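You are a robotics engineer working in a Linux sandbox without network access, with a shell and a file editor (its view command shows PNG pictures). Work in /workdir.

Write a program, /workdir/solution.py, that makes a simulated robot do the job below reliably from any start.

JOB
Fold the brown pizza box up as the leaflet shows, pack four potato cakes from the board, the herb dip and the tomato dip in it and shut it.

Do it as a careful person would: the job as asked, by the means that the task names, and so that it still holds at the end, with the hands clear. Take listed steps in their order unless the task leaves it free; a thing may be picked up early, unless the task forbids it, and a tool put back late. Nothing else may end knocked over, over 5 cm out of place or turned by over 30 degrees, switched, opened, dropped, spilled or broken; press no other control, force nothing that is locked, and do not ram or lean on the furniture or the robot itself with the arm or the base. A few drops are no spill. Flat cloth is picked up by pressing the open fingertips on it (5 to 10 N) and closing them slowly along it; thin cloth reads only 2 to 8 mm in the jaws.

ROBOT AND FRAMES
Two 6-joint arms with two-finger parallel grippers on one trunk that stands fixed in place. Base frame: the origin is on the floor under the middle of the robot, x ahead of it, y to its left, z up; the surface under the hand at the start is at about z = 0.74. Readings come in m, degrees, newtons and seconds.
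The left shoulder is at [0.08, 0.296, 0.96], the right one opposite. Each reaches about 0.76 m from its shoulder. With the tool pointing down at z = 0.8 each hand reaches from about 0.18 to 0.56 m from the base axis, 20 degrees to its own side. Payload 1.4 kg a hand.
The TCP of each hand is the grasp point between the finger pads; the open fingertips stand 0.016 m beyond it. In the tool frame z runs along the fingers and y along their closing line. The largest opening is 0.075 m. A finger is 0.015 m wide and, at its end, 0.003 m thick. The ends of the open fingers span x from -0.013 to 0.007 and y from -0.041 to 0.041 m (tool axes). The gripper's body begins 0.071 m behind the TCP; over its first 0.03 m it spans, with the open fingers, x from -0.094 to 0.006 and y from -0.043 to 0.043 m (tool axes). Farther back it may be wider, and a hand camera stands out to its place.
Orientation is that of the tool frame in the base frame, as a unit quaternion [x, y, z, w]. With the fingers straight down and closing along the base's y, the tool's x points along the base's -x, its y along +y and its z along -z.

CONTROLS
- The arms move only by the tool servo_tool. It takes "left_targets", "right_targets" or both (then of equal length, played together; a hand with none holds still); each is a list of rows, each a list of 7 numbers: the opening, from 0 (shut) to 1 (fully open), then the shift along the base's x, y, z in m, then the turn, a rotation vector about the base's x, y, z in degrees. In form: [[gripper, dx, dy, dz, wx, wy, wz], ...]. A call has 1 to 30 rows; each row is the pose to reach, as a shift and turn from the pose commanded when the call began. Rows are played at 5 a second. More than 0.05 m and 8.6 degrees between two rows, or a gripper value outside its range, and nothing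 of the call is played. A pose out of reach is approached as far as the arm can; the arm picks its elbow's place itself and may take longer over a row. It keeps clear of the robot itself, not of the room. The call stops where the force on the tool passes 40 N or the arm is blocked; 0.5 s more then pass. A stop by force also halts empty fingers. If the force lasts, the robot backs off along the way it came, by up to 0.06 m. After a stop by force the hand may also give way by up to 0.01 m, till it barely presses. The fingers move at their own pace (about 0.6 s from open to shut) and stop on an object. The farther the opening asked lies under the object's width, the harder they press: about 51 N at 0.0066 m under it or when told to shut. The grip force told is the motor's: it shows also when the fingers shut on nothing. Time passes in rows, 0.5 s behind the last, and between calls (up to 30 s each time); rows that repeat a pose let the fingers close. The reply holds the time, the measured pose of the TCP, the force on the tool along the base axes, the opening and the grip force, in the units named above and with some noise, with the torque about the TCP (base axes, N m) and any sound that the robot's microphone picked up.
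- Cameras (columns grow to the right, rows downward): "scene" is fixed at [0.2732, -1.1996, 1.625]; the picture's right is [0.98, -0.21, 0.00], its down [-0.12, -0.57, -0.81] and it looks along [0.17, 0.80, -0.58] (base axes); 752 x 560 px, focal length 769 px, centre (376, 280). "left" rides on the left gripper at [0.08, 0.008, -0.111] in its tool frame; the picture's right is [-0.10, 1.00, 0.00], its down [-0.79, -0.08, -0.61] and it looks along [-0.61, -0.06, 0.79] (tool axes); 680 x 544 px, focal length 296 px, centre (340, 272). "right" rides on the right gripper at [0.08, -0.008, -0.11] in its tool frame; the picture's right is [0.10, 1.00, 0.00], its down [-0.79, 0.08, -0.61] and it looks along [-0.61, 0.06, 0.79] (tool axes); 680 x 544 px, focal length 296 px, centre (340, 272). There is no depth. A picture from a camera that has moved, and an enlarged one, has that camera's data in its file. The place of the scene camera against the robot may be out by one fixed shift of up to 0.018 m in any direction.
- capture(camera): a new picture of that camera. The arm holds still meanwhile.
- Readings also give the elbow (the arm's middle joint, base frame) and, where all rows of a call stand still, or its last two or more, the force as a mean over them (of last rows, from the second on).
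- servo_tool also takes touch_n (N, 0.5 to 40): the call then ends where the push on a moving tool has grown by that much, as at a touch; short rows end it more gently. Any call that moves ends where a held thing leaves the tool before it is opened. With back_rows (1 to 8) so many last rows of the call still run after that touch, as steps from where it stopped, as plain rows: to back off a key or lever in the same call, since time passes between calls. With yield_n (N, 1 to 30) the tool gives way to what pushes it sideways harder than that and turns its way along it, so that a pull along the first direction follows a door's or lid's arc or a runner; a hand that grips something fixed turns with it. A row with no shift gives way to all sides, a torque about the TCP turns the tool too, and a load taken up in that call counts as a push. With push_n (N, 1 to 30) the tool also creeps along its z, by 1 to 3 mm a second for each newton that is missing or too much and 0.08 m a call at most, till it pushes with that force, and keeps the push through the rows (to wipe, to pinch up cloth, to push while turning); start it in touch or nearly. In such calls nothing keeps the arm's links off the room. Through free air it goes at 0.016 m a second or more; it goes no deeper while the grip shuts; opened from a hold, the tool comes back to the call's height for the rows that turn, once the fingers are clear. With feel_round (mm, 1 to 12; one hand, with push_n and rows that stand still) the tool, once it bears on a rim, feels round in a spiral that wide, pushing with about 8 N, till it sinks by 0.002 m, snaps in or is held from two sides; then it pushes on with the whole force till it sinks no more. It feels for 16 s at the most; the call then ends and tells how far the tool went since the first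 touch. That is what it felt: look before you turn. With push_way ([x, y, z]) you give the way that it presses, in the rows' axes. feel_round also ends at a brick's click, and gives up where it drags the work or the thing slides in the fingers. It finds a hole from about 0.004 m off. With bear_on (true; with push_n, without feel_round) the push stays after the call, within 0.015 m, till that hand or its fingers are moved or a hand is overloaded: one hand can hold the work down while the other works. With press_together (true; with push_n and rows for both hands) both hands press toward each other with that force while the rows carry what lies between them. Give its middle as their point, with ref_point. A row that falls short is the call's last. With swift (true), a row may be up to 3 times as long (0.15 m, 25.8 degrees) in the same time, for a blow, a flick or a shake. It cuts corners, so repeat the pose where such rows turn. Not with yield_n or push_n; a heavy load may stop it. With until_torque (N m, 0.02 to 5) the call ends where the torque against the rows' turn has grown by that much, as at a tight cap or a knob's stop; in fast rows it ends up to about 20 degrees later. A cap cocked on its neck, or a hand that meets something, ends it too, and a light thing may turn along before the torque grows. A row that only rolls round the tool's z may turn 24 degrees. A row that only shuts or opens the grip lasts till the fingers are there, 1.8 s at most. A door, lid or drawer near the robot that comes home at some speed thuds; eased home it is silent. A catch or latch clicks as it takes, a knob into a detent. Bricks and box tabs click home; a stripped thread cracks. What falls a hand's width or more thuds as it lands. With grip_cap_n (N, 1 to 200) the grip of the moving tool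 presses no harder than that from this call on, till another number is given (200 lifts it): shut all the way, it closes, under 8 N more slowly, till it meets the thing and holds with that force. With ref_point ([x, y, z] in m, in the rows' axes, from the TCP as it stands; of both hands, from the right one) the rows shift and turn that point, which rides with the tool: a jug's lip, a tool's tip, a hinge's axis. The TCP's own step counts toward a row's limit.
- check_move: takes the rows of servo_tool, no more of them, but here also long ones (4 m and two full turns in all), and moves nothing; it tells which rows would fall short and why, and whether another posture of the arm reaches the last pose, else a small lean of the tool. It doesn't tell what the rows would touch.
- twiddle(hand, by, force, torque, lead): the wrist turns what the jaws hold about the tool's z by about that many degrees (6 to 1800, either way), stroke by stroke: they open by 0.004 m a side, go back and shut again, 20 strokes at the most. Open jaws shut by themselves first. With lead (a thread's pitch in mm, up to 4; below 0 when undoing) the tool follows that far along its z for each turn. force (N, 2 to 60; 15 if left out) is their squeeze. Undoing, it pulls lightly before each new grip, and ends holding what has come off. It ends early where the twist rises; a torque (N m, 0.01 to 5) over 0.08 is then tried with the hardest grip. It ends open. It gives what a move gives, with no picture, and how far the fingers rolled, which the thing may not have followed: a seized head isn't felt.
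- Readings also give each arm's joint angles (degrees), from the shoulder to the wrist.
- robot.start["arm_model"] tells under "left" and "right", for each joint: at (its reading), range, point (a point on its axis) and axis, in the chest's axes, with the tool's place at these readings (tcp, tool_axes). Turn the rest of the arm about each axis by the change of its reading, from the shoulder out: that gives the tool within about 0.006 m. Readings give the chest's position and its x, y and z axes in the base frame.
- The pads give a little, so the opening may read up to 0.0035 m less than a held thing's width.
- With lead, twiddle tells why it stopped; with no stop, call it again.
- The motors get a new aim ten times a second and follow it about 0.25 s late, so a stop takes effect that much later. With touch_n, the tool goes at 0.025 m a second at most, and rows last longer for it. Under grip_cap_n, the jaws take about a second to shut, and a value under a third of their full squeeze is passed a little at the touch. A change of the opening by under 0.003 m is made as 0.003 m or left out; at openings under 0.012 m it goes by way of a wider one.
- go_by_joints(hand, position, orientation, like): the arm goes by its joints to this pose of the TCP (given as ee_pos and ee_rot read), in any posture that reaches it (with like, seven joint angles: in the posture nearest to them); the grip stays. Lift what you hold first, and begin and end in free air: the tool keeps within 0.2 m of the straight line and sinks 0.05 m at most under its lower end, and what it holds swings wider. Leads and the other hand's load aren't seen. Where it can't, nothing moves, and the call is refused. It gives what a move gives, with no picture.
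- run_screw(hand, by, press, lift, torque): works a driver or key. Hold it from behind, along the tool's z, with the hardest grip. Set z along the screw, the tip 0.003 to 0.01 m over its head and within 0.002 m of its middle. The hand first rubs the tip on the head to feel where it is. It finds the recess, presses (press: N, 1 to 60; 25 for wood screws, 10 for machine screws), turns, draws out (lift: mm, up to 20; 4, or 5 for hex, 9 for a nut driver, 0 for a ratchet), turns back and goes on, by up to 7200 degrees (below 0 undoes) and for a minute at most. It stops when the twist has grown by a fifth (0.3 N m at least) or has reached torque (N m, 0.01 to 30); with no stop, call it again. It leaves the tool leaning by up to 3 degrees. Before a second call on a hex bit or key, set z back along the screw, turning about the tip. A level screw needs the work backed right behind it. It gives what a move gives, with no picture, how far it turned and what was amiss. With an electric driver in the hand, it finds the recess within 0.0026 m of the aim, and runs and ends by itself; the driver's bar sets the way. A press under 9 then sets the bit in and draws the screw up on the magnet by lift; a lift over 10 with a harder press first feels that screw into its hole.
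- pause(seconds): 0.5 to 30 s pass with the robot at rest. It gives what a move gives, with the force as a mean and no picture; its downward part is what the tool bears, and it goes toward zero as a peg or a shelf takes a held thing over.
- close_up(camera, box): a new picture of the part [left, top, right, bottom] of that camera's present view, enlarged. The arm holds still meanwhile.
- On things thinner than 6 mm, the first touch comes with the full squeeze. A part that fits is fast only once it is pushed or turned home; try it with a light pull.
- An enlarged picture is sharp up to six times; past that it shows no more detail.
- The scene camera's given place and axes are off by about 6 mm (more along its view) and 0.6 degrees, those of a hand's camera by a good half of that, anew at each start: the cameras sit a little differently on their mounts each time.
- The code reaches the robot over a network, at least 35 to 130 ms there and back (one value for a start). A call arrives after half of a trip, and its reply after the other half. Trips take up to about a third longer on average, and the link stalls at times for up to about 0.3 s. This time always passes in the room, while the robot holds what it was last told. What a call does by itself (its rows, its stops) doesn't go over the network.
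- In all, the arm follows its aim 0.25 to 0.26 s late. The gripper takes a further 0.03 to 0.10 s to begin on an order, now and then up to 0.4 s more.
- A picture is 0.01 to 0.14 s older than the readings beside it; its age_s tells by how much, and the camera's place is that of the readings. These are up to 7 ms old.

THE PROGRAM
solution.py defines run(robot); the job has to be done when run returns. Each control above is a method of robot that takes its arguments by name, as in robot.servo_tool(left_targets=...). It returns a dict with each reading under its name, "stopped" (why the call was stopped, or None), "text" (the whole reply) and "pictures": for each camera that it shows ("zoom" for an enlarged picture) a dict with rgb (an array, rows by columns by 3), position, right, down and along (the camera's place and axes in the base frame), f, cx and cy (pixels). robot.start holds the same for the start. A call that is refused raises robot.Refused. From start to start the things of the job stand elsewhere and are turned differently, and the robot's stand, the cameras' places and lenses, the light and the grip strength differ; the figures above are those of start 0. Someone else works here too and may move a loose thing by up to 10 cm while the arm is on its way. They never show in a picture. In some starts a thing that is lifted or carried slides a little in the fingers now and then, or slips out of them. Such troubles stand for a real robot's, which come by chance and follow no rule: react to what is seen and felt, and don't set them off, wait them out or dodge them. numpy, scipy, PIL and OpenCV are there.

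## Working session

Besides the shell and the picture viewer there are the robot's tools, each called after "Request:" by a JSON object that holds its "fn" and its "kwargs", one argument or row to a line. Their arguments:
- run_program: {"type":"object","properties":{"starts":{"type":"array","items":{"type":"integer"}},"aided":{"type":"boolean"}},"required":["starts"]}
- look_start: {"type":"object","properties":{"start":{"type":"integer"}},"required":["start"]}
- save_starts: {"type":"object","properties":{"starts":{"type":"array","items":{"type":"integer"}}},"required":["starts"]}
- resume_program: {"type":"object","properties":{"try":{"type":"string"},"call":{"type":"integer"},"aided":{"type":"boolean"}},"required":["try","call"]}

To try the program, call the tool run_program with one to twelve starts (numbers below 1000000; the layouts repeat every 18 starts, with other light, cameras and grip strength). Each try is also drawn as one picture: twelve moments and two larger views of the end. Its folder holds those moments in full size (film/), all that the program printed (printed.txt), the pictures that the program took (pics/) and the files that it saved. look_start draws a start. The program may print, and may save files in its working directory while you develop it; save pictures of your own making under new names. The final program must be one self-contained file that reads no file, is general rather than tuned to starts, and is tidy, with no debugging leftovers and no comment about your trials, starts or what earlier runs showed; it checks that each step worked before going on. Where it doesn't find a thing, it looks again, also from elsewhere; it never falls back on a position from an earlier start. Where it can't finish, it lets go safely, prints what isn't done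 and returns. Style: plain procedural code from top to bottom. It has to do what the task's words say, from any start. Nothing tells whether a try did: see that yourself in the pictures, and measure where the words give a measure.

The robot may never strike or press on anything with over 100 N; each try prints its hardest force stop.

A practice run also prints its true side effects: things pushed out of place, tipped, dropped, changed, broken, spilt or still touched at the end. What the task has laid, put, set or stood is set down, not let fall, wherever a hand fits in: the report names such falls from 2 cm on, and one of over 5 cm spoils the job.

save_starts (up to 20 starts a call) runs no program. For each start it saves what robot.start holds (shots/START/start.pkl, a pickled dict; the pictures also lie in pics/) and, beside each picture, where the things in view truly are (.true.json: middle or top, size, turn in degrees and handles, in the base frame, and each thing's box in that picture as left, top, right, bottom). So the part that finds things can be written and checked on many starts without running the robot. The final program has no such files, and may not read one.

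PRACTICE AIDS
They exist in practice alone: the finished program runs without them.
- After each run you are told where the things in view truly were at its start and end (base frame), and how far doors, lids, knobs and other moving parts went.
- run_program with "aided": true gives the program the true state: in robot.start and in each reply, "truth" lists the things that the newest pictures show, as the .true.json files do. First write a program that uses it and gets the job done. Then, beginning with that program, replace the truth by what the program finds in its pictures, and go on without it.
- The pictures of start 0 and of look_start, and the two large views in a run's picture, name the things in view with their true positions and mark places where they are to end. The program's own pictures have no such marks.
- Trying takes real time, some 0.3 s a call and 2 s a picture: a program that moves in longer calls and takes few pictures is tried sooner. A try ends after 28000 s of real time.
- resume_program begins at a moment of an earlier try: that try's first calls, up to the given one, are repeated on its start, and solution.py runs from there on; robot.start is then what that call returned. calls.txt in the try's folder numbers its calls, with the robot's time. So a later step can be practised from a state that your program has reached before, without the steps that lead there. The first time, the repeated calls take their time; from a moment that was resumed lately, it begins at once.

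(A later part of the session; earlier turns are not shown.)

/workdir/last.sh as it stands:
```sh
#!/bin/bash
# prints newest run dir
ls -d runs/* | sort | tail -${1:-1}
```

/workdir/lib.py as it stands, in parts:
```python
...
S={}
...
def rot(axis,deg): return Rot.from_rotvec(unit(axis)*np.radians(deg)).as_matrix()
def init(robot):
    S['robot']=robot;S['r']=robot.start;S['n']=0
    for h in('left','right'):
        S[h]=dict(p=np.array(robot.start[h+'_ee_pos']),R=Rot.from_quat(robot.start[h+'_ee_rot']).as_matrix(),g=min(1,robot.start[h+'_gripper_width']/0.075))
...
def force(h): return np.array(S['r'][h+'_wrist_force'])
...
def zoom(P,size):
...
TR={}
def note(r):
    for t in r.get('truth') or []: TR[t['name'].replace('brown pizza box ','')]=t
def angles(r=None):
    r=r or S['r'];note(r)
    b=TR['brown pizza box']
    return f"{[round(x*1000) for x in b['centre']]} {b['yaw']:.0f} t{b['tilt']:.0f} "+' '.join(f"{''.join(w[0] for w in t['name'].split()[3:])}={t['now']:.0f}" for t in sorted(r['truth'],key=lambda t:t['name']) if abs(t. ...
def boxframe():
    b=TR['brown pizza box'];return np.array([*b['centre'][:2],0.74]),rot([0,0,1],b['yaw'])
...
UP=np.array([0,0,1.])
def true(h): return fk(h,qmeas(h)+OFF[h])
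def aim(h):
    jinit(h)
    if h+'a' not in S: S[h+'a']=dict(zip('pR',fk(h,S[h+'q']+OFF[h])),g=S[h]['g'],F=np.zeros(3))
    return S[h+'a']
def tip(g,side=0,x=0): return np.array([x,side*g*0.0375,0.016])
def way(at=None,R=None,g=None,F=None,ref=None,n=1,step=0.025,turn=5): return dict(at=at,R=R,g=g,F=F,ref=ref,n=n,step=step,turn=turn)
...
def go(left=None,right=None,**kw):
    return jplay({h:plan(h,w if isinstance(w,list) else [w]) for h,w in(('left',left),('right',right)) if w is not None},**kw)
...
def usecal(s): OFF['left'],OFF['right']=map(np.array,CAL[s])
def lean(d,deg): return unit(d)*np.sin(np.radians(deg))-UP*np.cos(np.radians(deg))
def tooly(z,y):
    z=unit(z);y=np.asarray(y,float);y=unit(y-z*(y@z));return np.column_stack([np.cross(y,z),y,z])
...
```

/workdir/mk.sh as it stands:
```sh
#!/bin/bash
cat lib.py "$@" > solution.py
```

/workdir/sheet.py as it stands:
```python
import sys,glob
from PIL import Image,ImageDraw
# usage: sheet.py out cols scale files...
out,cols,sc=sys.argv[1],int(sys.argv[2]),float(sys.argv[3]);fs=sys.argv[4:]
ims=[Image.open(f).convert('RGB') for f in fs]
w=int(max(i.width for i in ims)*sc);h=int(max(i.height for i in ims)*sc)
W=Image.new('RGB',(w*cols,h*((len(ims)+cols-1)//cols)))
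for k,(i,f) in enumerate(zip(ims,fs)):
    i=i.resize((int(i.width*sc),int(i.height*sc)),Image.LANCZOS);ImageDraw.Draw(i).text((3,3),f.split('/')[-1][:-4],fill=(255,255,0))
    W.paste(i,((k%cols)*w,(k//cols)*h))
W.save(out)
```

Request:
{"fn": "run_program", "kwargs": {
  "starts": [3],
  "aided": true
}}

```text
start 3: the program ran to its end; ended at 28 s after 16 calls; force stops 0; side effects: none; picture: runs/011_start3/film.png
truly, at the start (base frame, m): brown pizza box middle [0.457, -0.194, 0.741], turned 170.0 degrees; potato cake middle [0.482, 0.121, 0.758], turned -156.0 degrees; brown pizza box inside top [0.457, -0.195, 0.743], turned 170.0 degrees; potato cake middle [0.421, 0.182, 0.758], turned 134.0 degrees; potato cake middle [0.485, 0.241, 0.758], turned -86.0 degrees; potato cake middle [0.546, 0.181, 0.758], turned -16.0 degrees; herb dip middle [0.55, 0.305, 0.761], turned -46.0 degrees; tomato dip middle [0.609, 0.243, 0.761], turned -46.0 degrees; brown pizza box right front ear middle [0.359, -0.047, 0.741], turned to -0.0 degrees (shut 90.0, open 0.0); brown pizza box right side middle [0.337, -0.173, 0.741], turned to 0.0 degrees (shut 90.0, open 0.0); brown pizza box front wall middle [0.479, -0.068, 0.741], turned to -0.0 degrees (shut 90.0, open 0.0); brown pizza box wall top middle [0.484, -0.04, 0.741], turned to -0.0 degrees (shut 90.0, open 0.0); board middle [0.516, 0.213, 0.744], turned -46.0 degrees; brown pizza box inner wall middle [0.489, -0.012, 0.741], turned to 0.0 degrees (shut 90.0, open 0.0); brown pizza box right back ear middle [0.315, -0.298, 0.741], turned to 0.0 degrees (shut 90.0, open 0.0); brown pizza box back wall middle [0.436, -0.319, 0.741], turned to -0.0 degrees (shut 90.0, open 0.0)
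truly, at the end (base frame, m): brown pizza box middle [0.457, -0.194, 0.741], turned 170.0 degrees; potato cake middle [0.482, 0.121, 0.758], turned -156.0 degrees; brown pizza box inside top [0.457, -0.195, 0.743], turned 170.0 degrees; potato cake middle [0.421, 0.182, 0.758], turned 134.0 degrees; potato cake middle [0.485, 0.241, 0.758], turned -86.0 degrees; potato cake middle [0.546, 0.181, 0.758], turned -16.0 degrees; herb dip middle [0.55, 0.305, 0.761], turned -46.0 degrees; tomato dip middle [0.609, 0.243, 0.761], turned -46.0 degrees; brown pizza box right side middle [0.337, -0.173, 0.741], turned to 0.0 degrees (shut 90.0, open 0.0); brown pizza box right front ear middle [0.359, -0.047, 0.741], turned to -0.0 degrees (shut 90.0, open 0.0); brown pizza box right back ear middle [0.315, -0.298, 0.741], turned to 0.0 degrees (shut 90.0, open 0.0); brown pizza box front wall middle [0.479, -0.068, 0.741], turned to -0.0 degrees (shut 90.0, open 0.0); brown pizza box wall top middle [0.484, -0.04, 0.741], turned to -0.0 degrees (shut 90.0, open 0.0); brown pizza box inner wall middle [0.489, -0.012, 0.741], turned to 0.0 degrees (shut 90.0, open 0.0); brown pizza box back wall middle [0.436, -0.319, 0.741], turned to -0.0 degrees (shut 90.0, open 0.0); brown pizza box left side middle [0.578, -0.215, 0.741], turned to 0.0 degrees (shut 90.0, open 0.0)
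truly, parts that move: brown pizza box right front ear turns from 90 (shut) to 0 (open) degrees: -0 at the start, -0 to -0 on the way, -0 at the end; brown pizza box right side turns from 90 (shut) to 0 (open) degrees: 0 at the start, 0 to 0 on the way, 0 at the end; brown pizza box front wall turns from 90 (shut) to 0 (open) degrees: -0 at the start, -0 to -0 on the way, -0 at the end; brown pizza box wall top turns from 90 (shut) to 0 (open) degrees: -0 at the start, -0 to -0 on the way, -0 at the end; brown pizza box inner wall turns from 90 (shut) to 0 (open) degrees: 0 at the start, 0 to 0 on the way, 0 at the end; brown pizza box right back ear turns from 90 (shut) to 0 (open) degrees: 0 at the start, 0 to 0 on the way, 0 at the end; brown pizza box back wall turns from 90 (shut) to 0 (open) degrees: -0 at the start, -0 to -0 on the way, -0 at the end; brown pizza box left side turns from 90 (shut) to 0 (open) degrees: 0 at the start, 0 to 0 on the way, 0 at the end
hover    cmd-meas [-0.49  1.19  0.47 -1.85  0.68 -0.73] s [-1.  1.  1. -1.  1. -1.] des-meas [-0.14  0.09 -0.33 -1.12 -0.1   0.02]
hold     cmd-meas [-0.48  1.13  0.42 -0.6   0.68 -0.78] s [-1.  1.  1. -1.  1. -1.] des-meas [-0.13  0.03 -0.38  0.14 -0.1  -0.03]
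settle   cmd-meas [-0.32  0.98 -0.54 -0.57  0.76 -0.74] s [-1.  1. -1. -1.  1. -1.] des-meas [ 0.16 -0.15  0.46  0.16 -0.03  0.04]
hold     cmd-meas [-0.28  0.95 -0.48 -0.5   0.65 -0.56] s [-1.  1. -1. -1.  1. -1.] des-meas [ 0.07 -0.15  0.52  0.23 -0.13  0.19]
settle   cmd-meas [-0.26  1.03  0.15  0.81  0.64  0.61] s [-1.  1.  1.  1.  1.  1.] des-meas [ 0.09 -0.07 -0.65  0.05 -0.15 -0.14]
0        cmd-meas [-0.48  1.21 -1.01  0.83  0.28 -0.93] s [-1.   1.  -1.   1.   0.6 -1. ] des-meas [-0.13  0.11 -0.01  0.06 -0.21 -0.18]
1        cmd-meas [ 0.42  1.23 -1.06  0.82  0.73  0.76] s [ 1.  1. -1.  1.  1.  1.] des-meas [ 0.07  0.13 -0.06  0.05 -0.05  0.01]
2        cmd-meas [ 0.29 -1.43 -1.23  1.14  0.61  0.47] s [ 1. -1. -1.  1.  1.  1.] des-meas [-0.06 -0.13 -0.23  0.37 -0.18 -0.28]
0        cmd-meas [ 0.4  -1.54  0.65 -0.59  0.74  0.74] s [ 1. -1.  1. -1.  1.  1.] des-meas [ 0.05 -0.24 -0.15  0.14 -0.04 -0.01]
1        cmd-meas [-0.38 -1.6   0.97 -0.93  0.24 -0.84] s [-1.  -1.   1.  -1.   0.4 -1. ] des-meas [-0.03 -0.3   0.17 -0.2  -0.11 -0.09]
2        cmd-meas [-0.28  1.19  0.57 -1.14  0.21 -0.33] s [-1.   1.   1.  -1.   0.4 -1. ] des-meas [ 0.07  0.09 -0.23 -0.4  -0.14  0.42]
pause    cmd-meas [-0.14  1.01  0.5  -0.77  0.34 -0.2 ] s [-1.   1.   1.  -1.   0.4 -1. ] des-meas [ 0.21 -0.09 -0.3  -0.04 -0.01  0.55]
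t_joint angles: [36.7, 34.3, 0.0, 109.2, 39.5, 93.4, -44.0]
right_elbow: [0.1952, -0.1989, 1.1781]
chest position: [0.0, 0.0001, 0.9601]
chest axes: [[1.0, 0.0, 0.0], [0.0, 1.0, 0.0], [0.0, 0.0, 1.0]] 25.1 [ 0.3176 -1.8003  0.7095  1.0356  1.3551  1.2247]
[ 0.1148 -0.4845  0.138   0.5684  0.5634  0.71  ]
[ 0.1244 -0.4978  0.1614  0.559   0.5628  0.7196]
[ 0.1245 -0.4978  0.1615  0.5589  0.5628  0.7198]
```

```bash
cd /workdir; d=$(./last.sh); cat $d/printed.txt | head -5; tail -6 $d/calls.txt
```

```text
hover    cmd-meas [-0.49  1.19  0.47 -1.85  0.68 -0.73] s [-1.  1.  1. -1.  1. -1.] des-meas [-0.14  0.09 -0.33 -1.12 -0.1   0.02]
hold     cmd-meas [-0.48  1.13  0.42 -0.6   0.68 -0.78] s [-1.  1.  1. -1.  1. -1.] des-meas [-0.13  0.03 -0.38  0.14 -0.1  -0.03]
settle   cmd-meas [-0.32  0.98 -0.54 -0.57  0.76 -0.74] s [-1.  1. -1. -1.  1. -1.] des-meas [ 0.16 -0.15  0.46  0.16 -0.03  0.04]
hold     cmd-meas [-0.28  0.95 -0.48 -0.5   0.65 -0.56] s [-1.  1. -1. -1.  1. -1.] des-meas [ 0.07 -0.15  0.52  0.23 -0.13  0.19]
settle   cmd-meas [-0.26  1.03  0.15  0.81  0.64  0.61] s [-1.  1.  1.  1.  1.  1.] des-meas [ 0.09 -0.07 -0.65  0.05 -0.15 -0.14]
11 18.8 s servo_tool
12 24.3 s pause
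13 25.1 s go_by_joints
14 26.1 s servo_tool
15 27.0 s servo_tool
16 28.0 s servo_tool
```

```bash
cd /workdir
cat > e6.py <<'EOF'
def run(robot):
    init(robot);usecal(3);note(robot.start);c,B=S['frame']=boxframe()
    W=lambda x,y,z: c+B@np.array([x,y,z]);X,Y=B[:,0],B[:,1]
    h='right';y=-0.04
    inn=lambda g:tip(g,-1);out=lambda g:tip(g,1)
    R=tooly(lean(-X,1),X)
    def rp(t):
        g=S['r'][h+'_gripper_width']/.075;p,Rt=true(h);note(S['r']);c2,B2=boxframe()
        print(f'{t:7s}',(B2.T@(p+Rt@inn(g)-c2)*1000).round(1),(B2.T@(p+Rt@out(g)-c2)*1000).round(1),'tilt',np.degrees(np.arcsin(Rt[:,2]@X)).round(1),S['r'][h+'_finger_force'],'F',(B.T@force(h)).round(1),angles())
    go(right=[way(W(0.08,y,0.08),R,1,ref=inn),way(W(0.08,y,0.012),ref=inn),way(n=2)]);rp('hover')
    go(right=[way(W(0.08,y,0.002),ref=inn,n=2),way(F=-15*UP,ref=tip(0),n=3)]);rp('press')
    go(right=way(g=0.6,n=5),grip_cap_n=12);rp('close')
    for a in(3,6,9,12,15,20,25,30):
        go(right=way(W(0.088,y,0.002),rot(-Y,a)@R,0.6,ref=inn(.75),n=2));rp(f'rot{a}')
        if a in(12,30): zoom(W(0.1,y,0.02),0.2)
    go(right=[way(W(0.092,y,0.004),R,0,F=-3*UP,ref=inn,n=10),way(n=4)]);rp('shut');zoom(W(0.1,y,0.02),0.2)
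    go(right=[way(W(0.08,y,0.004),R,0.7,ref=inn,n=5),way(n=2)]);rp('open');zoom(W(0.1,y,0.02),0.2)
    go(right=[way(W(0.08,y,0.1),F=[0,0,0],ref=inn,n=3),way(n=2)]);rp('up')
    S['r']=robot.pause(seconds=20);rp('wait')
EOF
./mk.sh e6.py
```

```text
(no output)
```

Request:
{"fn": "run_program", "kwargs": {
  "starts": [3],
  "aided": true
}}

```text
start 3: the program ran to its end; ended at 55 s after 19 calls; force stops 0; side effects: none; picture: runs/012_start3/film.png
truly, at the start (base frame, m): brown pizza box middle [0.457, -0.194, 0.741], turned 170.0 degrees; potato cake middle [0.482, 0.121, 0.758], turned -156.0 degrees; brown pizza box inside top [0.457, -0.195, 0.743], turned 170.0 degrees; potato cake middle [0.421, 0.182, 0.758], turned 134.0 degrees; potato cake middle [0.485, 0.241, 0.758], turned -86.0 degrees; potato cake middle [0.546, 0.181, 0.758], turned -16.0 degrees; herb dip middle [0.55, 0.305, 0.761], turned -46.0 degrees; tomato dip middle [0.609, 0.243, 0.761], turned -46.0 degrees; brown pizza box right front ear middle [0.359, -0.047, 0.741], turned to -0.0 degrees (shut 90.0, open 0.0); brown pizza box right side middle [0.337, -0.173, 0.741], turned to 0.0 degrees (shut 90.0, open 0.0); brown pizza box front wall middle [0.479, -0.068, 0.741], turned to -0.0 degrees (shut 90.0, open 0.0); brown pizza box wall top middle [0.484, -0.04, 0.741], turned to -0.0 degrees (shut 90.0, open 0.0); board middle [0.516, 0.213, 0.744], turned -46.0 degrees; brown pizza box inner wall middle [0.489, -0.012, 0.741], turned to 0.0 degrees (shut 90.0, open 0.0); brown pizza box right back ear middle [0.315, -0.298, 0.741], turned to 0.0 degrees (shut 90.0, open 0.0); brown pizza box back wall middle [0.436, -0.319, 0.741], turned to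 -0.0 degrees (shut 90.0, open 0.0)
truly, at the end (base frame, m): brown pizza box middle [0.427, -0.184, 0.741], turned 175.0 degrees; potato cake middle [0.482, 0.121, 0.758], turned -156.0 degrees; brown pizza box inside top [0.426, -0.185, 0.743], turned 175.0 degrees; potato cake middle [0.421, 0.182, 0.758], turned 134.0 degrees; potato cake middle [0.485, 0.241, 0.758], turned -86.0 degrees; potato cake middle [0.546, 0.181, 0.758], turned -16.0 degrees; herb dip middle [0.55, 0.305, 0.761], turned -46.0 degrees; tomato dip middle [0.609, 0.243, 0.761], turned -46.0 degrees; brown pizza box right side middle [0.305, -0.173, 0.744], turned to 4.5 degrees (shut 90.0, open 0.0); brown pizza box right front ear middle [0.317, -0.046, 0.744], turned to 0.1 degrees (shut 90.0, open 0.0); brown pizza box front wall middle [0.438, -0.057, 0.742], turned to 0.1 degrees (shut 90.0, open 0.0); brown pizza box wall top middle [0.441, -0.028, 0.742], turned to -0.0 degrees (shut 90.0, open 0.0); brown pizza box inner wall middle [0.443, 0.0, 0.742], turned to -0.0 degrees (shut 90.0, open 0.0); brown pizza box right back ear middle [0.294, -0.299, 0.744], turned to 0.1 degrees (shut 90.0, open 0.0); brown pizza box back wall middle [0.415, -0.31, 0.741], turned to 0.0 degrees (shut 90.0, open 0.0); brown pizza box left side middle [0.548, -0.195, 0.742], turned to 0.0 degrees (shut 90.0, open 0.0)
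truly, parts that move: brown pizza box right front ear turns from 90 (shut) to 0 (open) degrees: -0 at the start, -0 to 0.1 on the way, 0.1 at the end; brown pizza box right side turns from 90 (shut) to 0 (open) degrees: 0 at the start, 0 to 17.9 on the way, 4.5 at the end; brown pizza box front wall turns from 90 (shut) to 0 (open) degrees: -0 at the start, -0 to 0.1 on the way, 0.1 at the end; brown pizza box wall top turns from 90 (shut) to 0 (open) degrees: -0 at the start, -0 to -0 on the way, -0 at the end; brown pizza box inner wall turns from 90 (shut) to 0 (open) degrees: 0 at the start, 0 to 0 on the way, -0 at the end; brown pizza box right back ear turns from 90 (shut) to 0 (open) degrees: 0 at the start, 0 to 0.1 on the way, 0.1 at the end; brown pizza box back wall turns from 90 (shut) to 0 (open) degrees: -0 at the start, -0 to -0 on the way, 0 at the end; brown pizza box left side turns from 90 (shut) to 0 (open) degrees: 0 at the start, 0 to 0 on the way, 0 at the end
hover   [ 82.2 -37.3  10.8] [157.2 -37.4   9.6] tilt -0.9 0.0 F [ 0.1 -0.9  1.7] [457, -194, 741] 170 t0 
press   [ 83.8 -37.3  -0.3] [158.6 -37.   -0.9] tilt -0.4 0.0 F [ 2.4 -0.9 18. ] [457, -194, 741] 170 t0 
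close   [ 84.8 -36.8   0. ] [144.3 -36.4  -1.7] tilt -1.7 9.2 F [ 1.8 -2.1 18.4] [455, -193, 741] 170 t0 
rot3    [ 85.1 -37.2  -0.2] [144.7 -36.8   1.6] tilt 1.7 8.9 F [ 3.9  1.3 16. ] [455, -193, 741] 170 t0 rs=4
rot6    [ 84.8 -37.1   0. ] [144.  -36.8   4.9] tilt 4.8 8.6 F [ 4.5  0.9 15.4] [455, -193, 741] 170 t0 rs=8
rot9    [ 84.6 -37.4   0.3] [143.3 -36.9   8.2] tilt 7.7 7.4 F [ 3.7  1.3 15.9] [455, -193, 741] 170 t0 rs=11
rot12   [ 85.4 -37.2   0.5] [142.5 -36.9  11.4] tilt 10.8 9.6 F [ 5.1  1.7 15.5] [455, -193, 741] 170 t0 rs=15
rot15   [ 85.2 -37.4   0.5] [141.6 -37.1  14. ] tilt 13.5 8.5 F [ 5.4  2.3 15.6] [455, -193, 741] 170 t0 rs=18
rot20   [ 88.1 -38.1   0.8] [132.8 -37.8  16.2] tilt 19.0 0.1 F [ 3.1  2.  15.2] [455, -193, 741] 170 t0 rs=5
rot25   [ 88.  -37.2   1.1] [128.3 -36.9  18.5] tilt 23.3 0.0 F [ 4.3  1.7 13.5] [455, -192, 741] 170 t0 rs=5
rot30   [ 87.7 -37.1   1.4] [126.3 -36.8  21.9] tilt 28.0 0.1 F [ 3.6  2.5 14.6] [455, -192, 741] 170 t0 rs=5
shut    [ 91.4 -41.5   1.9] [ 91.4 -41.5   1.9] tilt -0.7 0.1 F [-3.3 -2.1  0.4] [453, -192, 741] 171 t0 rs=4
open    [ 43.  -38.3   3.7] [ 95.7 -42.7   2.3] tilt -1.5 0.0 F [-5.  -1.5  0.6] [427, -184, 741] 175 t0 rs=4
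up      [ 44.9 -38.6 102.1] [ 97.5 -43.6 100.6] tilt -1.6 0.1 F [-0.1  0.7 -2.4] [427, -184, 741] 175 t0 rs=4
wait    [ 44.2 -40.4 103.9] [ 96.8 -45.3 102.2] tilt -1.8 0.0 F [-1.1 -0.3 -1.1] [427, -184, 741] 175 t0 rs=4
```

```bash
cd /workdir; d=$(./last.sh); cat $d/printed.txt | head -3; python3 sheet.py v/s.png 4 0.55 $d/pics/*zoom.png
```

```text
hover   [ 82.2 -37.3  10.8] [157.2 -37.4   9.6] tilt -0.9 0.0 F [ 0.1 -0.9  1.7] [457, -194, 741] 170 t0 
press   [ 83.8 -37.3  -0.3] [158.6 -37.   -0.9] tilt -0.4 0.0 F [ 2.4 -0.9 18. ] [457, -194, 741] 170 t0 
close   [ 84.8 -36.8   0. ] [144.3 -36.4  -1.7] tilt -1.7 9.2 F [ 1.8 -2.1 18.4] [455, -193, 741] 170 t0 
```

View /workdir/v/s.png

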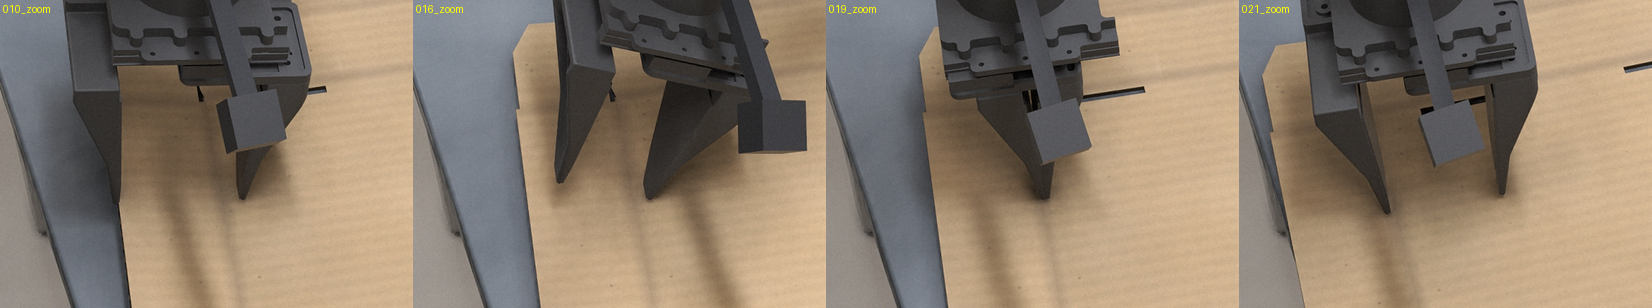

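```bash
cd /workdir
cat > e6.py <<'EOF'
def run(robot):
    init(robot);usecal(3);note(robot.start);c,B=S['frame']=boxframe()
    W=lambda x,y,z: c+B@np.array([x,y,z]);X,Y=B[:,0],B[:,1]
    h='right';y=-0.04
    inn=lambda g:tip(g,-1);out=lambda g:tip(g,1)
    R=tooly(lean(-X,1),X)
    G=lambda:S['r'][h+'_gripper_width']/.075
    def rp(t):
        g=G();p,Rt=true(h);note(S['r']);c2,B2=boxframe()
        print(f'{t:7s}',(B2.T@(p+Rt@inn(g)-c2)*1000).round(0),(B2.T@(p+Rt@out(g)-c2)*1000).round(0),'tilt',np.degrees(np.arcsin(Rt[:,2]@X)).round(0),S['r'][h+'_finger_force'],'F',(B.T@force(h)).round(0),angles())
    go(right=[way(W(0.08,y,0.08),R,1,ref=inn),way(W(0.08,y,0.012),ref=inn),way(n=2)])
    go(right=[way(W(0.08,y,0.002),ref=inn,n=2),way(F=-15*UP,ref=tip(0),n=3)])
    for k,a in enumerate((14,22,25,25,25)):
        go(right=way(g=0.3 if k else .6,n=5),grip_cap_n=12);rp('close');g=G()
        p=aim(h)['p']+aim(h)['R']@inn(g)
        go(right=[way(p,rot(-Y,a)@R,0,ref=inn(g),turn=2),way(n=2)]);rp(f'rot{a}')
        g=min(1,G()+0.25)
        go(right=[way(g=g,n=1),way(n=2),way(W(0.085,y,0.002),R,ref=inn(g)),way(n=2)]);rp('back')
        if TR['right side']['now']>50: break
    zoom(W(0.1,y,0.02),0.2)
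    go(right=[way(W(0.092,y,0.004),R,0,F=-3*UP,ref=inn,n=10),way(n=4)]);rp('shut');zoom(W(0.1,y,0.02),0.2)
    for a in(0,15,30,45):
        go(right=[way(g=0,n=1),way(n=5)])
        go(right=[way(W(0.0965,y,0.004),rot(-Y,a)@R,F=[0,0,0],turn=3),way(n=2)]);rp(f'over{a}')
        if a==45: zoom(W(0.1,y,0.02),0.2)
        go(right=[way(W(0.0965,y,0.008),rot(-Y,a*.5-10)@R,g=0.6,turn=3,n=4),way(n=2)]);rp(f'free')
    go(right=[way(W(0.08,y,0.1),F=[0,0,0],ref=inn,n=3),way(n=2)]);rp('up')
    S['r']=robot.pause(seconds=30);rp('wait');zoom(W(0.1,y,0.02),0.3)
EOF
./mk.sh e6.py
```

```text
(no output)
```

Request:
{"fn": "run_program", "kwargs": {
  "starts": [3],
  "aided": true
}}

```text
start 3: the program ran to its end; ended at 184 s after 36 calls; force stops 0; side effects: cake box right side is still touched; picture: runs/013_start3/film.png
truly, at the start (base frame, m): brown pizza box middle [0.457, -0.194, 0.741], turned 170.0 degrees; potato cake middle [0.482, 0.121, 0.758], turned -156.0 degrees; brown pizza box inside top [0.457, -0.195, 0.743], turned 170.0 degrees; potato cake middle [0.421, 0.182, 0.758], turned 134.0 degrees; potato cake middle [0.485, 0.241, 0.758], turned -86.0 degrees; potato cake middle [0.546, 0.181, 0.758], turned -16.0 degrees; herb dip middle [0.55, 0.305, 0.761], turned -46.0 degrees; tomato dip middle [0.609, 0.243, 0.761], turned -46.0 degrees; brown pizza box right front ear middle [0.359, -0.047, 0.741], turned to -0.0 degrees (shut 90.0, open 0.0); brown pizza box right side middle [0.337, -0.173, 0.741], turned to 0.0 degrees (shut 90.0, open 0.0); brown pizza box front wall middle [0.479, -0.068, 0.741], turned to -0.0 degrees (shut 90.0, open 0.0); brown pizza box wall top middle [0.484, -0.04, 0.741], turned to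 -0.0 degrees (shut 90.0, open 0.0); board middle [0.516, 0.213, 0.744], turned -46.0 degrees; brown pizza box inner wall middle [0.489, -0.012, 0.741], turned to 0.0 degrees (shut 90.0, open 0.0); brown pizza box right back ear middle [0.315, -0.298, 0.741], turned to 0.0 degrees (shut 90.0, open 0.0); brown pizza box back wall middle [0.436, -0.319, 0.741], turned to -0.0 degrees (shut 90.0, open 0.0)
truly, at the end (base frame, m): brown pizza box middle [0.485, -0.21, 0.741], turned 175.0 degrees; potato cake middle [0.482, 0.121, 0.758], turned -156.0 degrees; brown pizza box inside top [0.484, -0.212, 0.743], turned 175.0 degrees; potato cake middle [0.421, 0.182, 0.758], turned 134.0 degrees; potato cake middle [0.485, 0.241, 0.758], turned -86.0 degrees; potato cake middle [0.546, 0.181, 0.758], turned -16.0 degrees; herb dip middle [0.55, 0.305, 0.761], turned -46.0 degrees; tomato dip middle [0.609, 0.243, 0.761], turned -46.0 degrees; brown pizza box right side middle [0.363, -0.2, 0.744], turned to 4.6 degrees (shut 90.0, open 0.0); brown pizza box right front ear middle [0.374, -0.073, 0.744], turned to 0.1 degrees (shut 90.0, open 0.0); brown pizza box front wall middle [0.495, -0.084, 0.742], turned to 0.4 degrees (shut 90.0, open 0.0); brown pizza box wall top middle [0.497, -0.055, 0.742], turned to -0.0 degrees (shut 90.0, open 0.0); brown pizza box right back ear middle [0.353, -0.327, 0.744], turned to 0.0 degrees (shut 90.0, open 0.0); brown pizza box inner wall middle [0.5, -0.026, 0.742], turned to -0.0 degrees (shut 90.0, open 0.0); brown pizza box back wall middle [0.474, -0.337, 0.742], turned to 0.1 degrees (shut 90.0, open 0.0); brown pizza box left side middle [0.606, -0.22, 0.742], turned to 0.0 degrees (shut 90.0, open 0.0)
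truly, parts that move: brown pizza box right front ear turns from 90 (shut) to 0 (open) degrees: -0 at the start, -0 to 0.1 on the way, 0.1 at the end; brown pizza box right side turns from 90 (shut) to 0 (open) degrees: 0 at the start, 0 to 33.9 on the way, 4.6 at the end; brown pizza box front wall turns from 90 (shut) to 0 (open) degrees: -0 at the start, -0 to 0.4 on the way, 0.4 at the end; brown pizza box wall top turns from 90 (shut) to 0 (open) degrees: -0 at the start, -0 to -0 on the way, -0 at the end; brown pizza box inner wall turns from 90 (shut) to 0 (open) degrees: 0 at the start, 0 to 0 on the way, -0 at the end; brown pizza box right back ear turns from 90 (shut) to 0 (open) degrees: 0 at the start, 0 to 0 on the way, 0 at the end; brown pizza box back wall turns from 90 (shut) to 0 (open) degrees: -0 at the start, -0 to 1.3 on the way, 0.1 at the end; brown pizza box left side turns from 90 (shut) to 0 (open) degrees: 0 at the start, 0 to 0 on the way, 0 at the end
.] [145. -32.   0.] tilt -0.0 14.5 F [ 0. -1. 13.] [451, -190, 742] 171 t0 rs=6
rot25   [ 96. -30.   2.] [138. -32.  22.] tilt 26.0 11.3 F [ 6.  2. 15.] [451, -190, 741] 171 t0 rs=32
back    [ 96. -28.   0.] [161. -30.   2.] tilt 2.0 0.1 F [ 0. -2. 14.] [451, -190, 742] 171 t0 rs=8
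close   [ 97. -28.   1.] [143. -29.   1.] tilt 0.0 12.5 F [ 1. -0. 13.] [449, -189, 742] 171 t0 rs=8
rot25   [ 95. -29.   2.] [137. -30.  22.] tilt 26.0 10.7 F [ 7.  4. 16.] [449, -189, 741] 171 t0 rs=34
back    [ 96. -27.   1.] [161. -29.   3.] tilt 2.0 0.0 F [ 2. -0. 12.] [450, -189, 741] 171 t0 rs=11
shut    [113. -27.   4.] [143. -27.   5.] tilt 1.0 8.5 F [4. 2. 5.] [485, -191, 742] 170 t0 rs=9
over0   [137. -29.   7.] [144. -29.   7.] tilt -0.0 0.2 F [-1. -1.  1.] [496, -193, 742] 170 t0 rs=6
free    [123. -30.  11.] [167. -28.   3.] tilt -11.0 0.0 F [-4. -3. -2.] [503, -197, 741] 168 t0 rs=10
over15  [140. -35.   8.] [140. -35.   8.] tilt 13.0 41.0 F [4. 2. 2.] [505, -196, 741] 169 t0 rs=7
free    [133. -36.   9.] [178. -35.   6.] tilt -3.0 0.1 F [-4. -2. -1.] [511, -205, 741] 168 t0 rs=10
over30  [140. -41.   9.] [140. -41.   9.] tilt 28.0 0.0 F [5. 3. 3.] [502, -200, 742] 170 t0 rs=6
free    [133. -43.   7.] [178. -42.  11.] tilt 5.0 0.1 F [-3. -2. -1.] [507, -211, 742] 169 t0 rs=8
IK short right 0.0033 [ 23.  72.  52.  88.  70. -63.]
IK short right 0.0357 [ 23.  77.  45.  88.  69. -64.]
IK short right 0.0889 [ 23.  84.  31.  88.  68. -65.]
IK short right 0.0889 [ 23.  84.  31.  88.  68. -65.]
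IK short right 0.0889 [ 23.  84.  31.  88.  68. -65.]
EXTRA ['right hand out of reach, approached as far as the arm can: row 13 (row 13: joint 4 at its end (1 is at the shoulder); short by 0.011 m and 1.0 degrees)']
over45  [131. -52.   3.] [131. -52.   3.] tilt 36.0 0.1 F [7. 4. 4.] [499, -206, 749] 171 t4 bw=1 rs=4
IK short right 0.0345 [ 23.  77.  45.  88.  69. -64.]
EXTRA ['right hand out of reach, approached as far as the arm can: row 2 (row 2: joint 4 at its end (1 is at the shoulder); short by 0.015 m and 3.0 degrees)']
free    [131. -54.   3.] [133. -54.   5.] tilt 40.0 0.0 F [-7. -3.  0.] [480, -206, 746] 176 t3 rs=4
EXTRA ['right hand out of reach, approached as far as the arm can: row 1 (row 1: joint 4 at its end (1 is at the shoulder); short by 0.021 m and 0.0 degrees)']
up      [124. -56.  -1.] [157. -60.  28.] tilt 40.0 0.1 F [-5. -3. -1.] [484, -210, 742] 175 t0 rs=4
wait    [125. -55.   0.] [158. -59.  29.] tilt 40.0 0.0 F [-3. -2. -0.] [485, -210, 741] 175 t0 rs=5
```

```bash
cd /workdir; d=$(./last.sh); cat $d/printed.txt | head -9; python3 sheet.py v/s.png 4 0.55 $d/pics/*zoom.png
```

```text
close   [ 85. -38.   0.] [144. -37.  -2.] tilt -2.0 11.7 F [ 2. -2. 19.] [455, -193, 741] 170 t0 
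rot14   [ 85. -38.   0.] [142. -38.  13.] tilt 12.0 7.7 F [ 5.  1. 16.] [455, -193, 741] 170 t0 rs=17
back    [ 86. -39.   0.] [160. -39.  -1.] tilt -1.0 0.1 F [-0. -2. 11.] [455, -193, 741] 170 t0 rs=1
close   [ 98. -40.   0.] [144. -41.  -1.] tilt -2.0 8.6 F [ 0. -0. 11.] [454, -192, 742] 171 t0 rs=2
rot22   [ 96. -40.   1.] [140. -41.  18.] tilt 21.0 9.0 F [ 5.  2. 17.] [454, -192, 741] 171 t0 rs=24
back    [ 97. -30.   0.] [162. -31.   2.] tilt 1.0 0.1 F [ 0. -1. 14.] [454, -192, 742] 170 t0 rs=4
close   [ 97. -32.   1.] [144. -34.   0.] tilt -1.0 13.5 F [-1. -1. 11.] [452, -191, 742] 171 t0 rs=4
rot25   [ 95. -33.   1.] [138. -34.  21.] tilt 25.0 11.2 F [ 7.  3. 15.] [452, -191, 741] 171 t0 rs=29
back    [ 96. -30.   0.] [161. -32.   2.] tilt 2.0 0.0 F [ 2. -1. 12.] [452, -191, 742] 171 t0 rs=7
```

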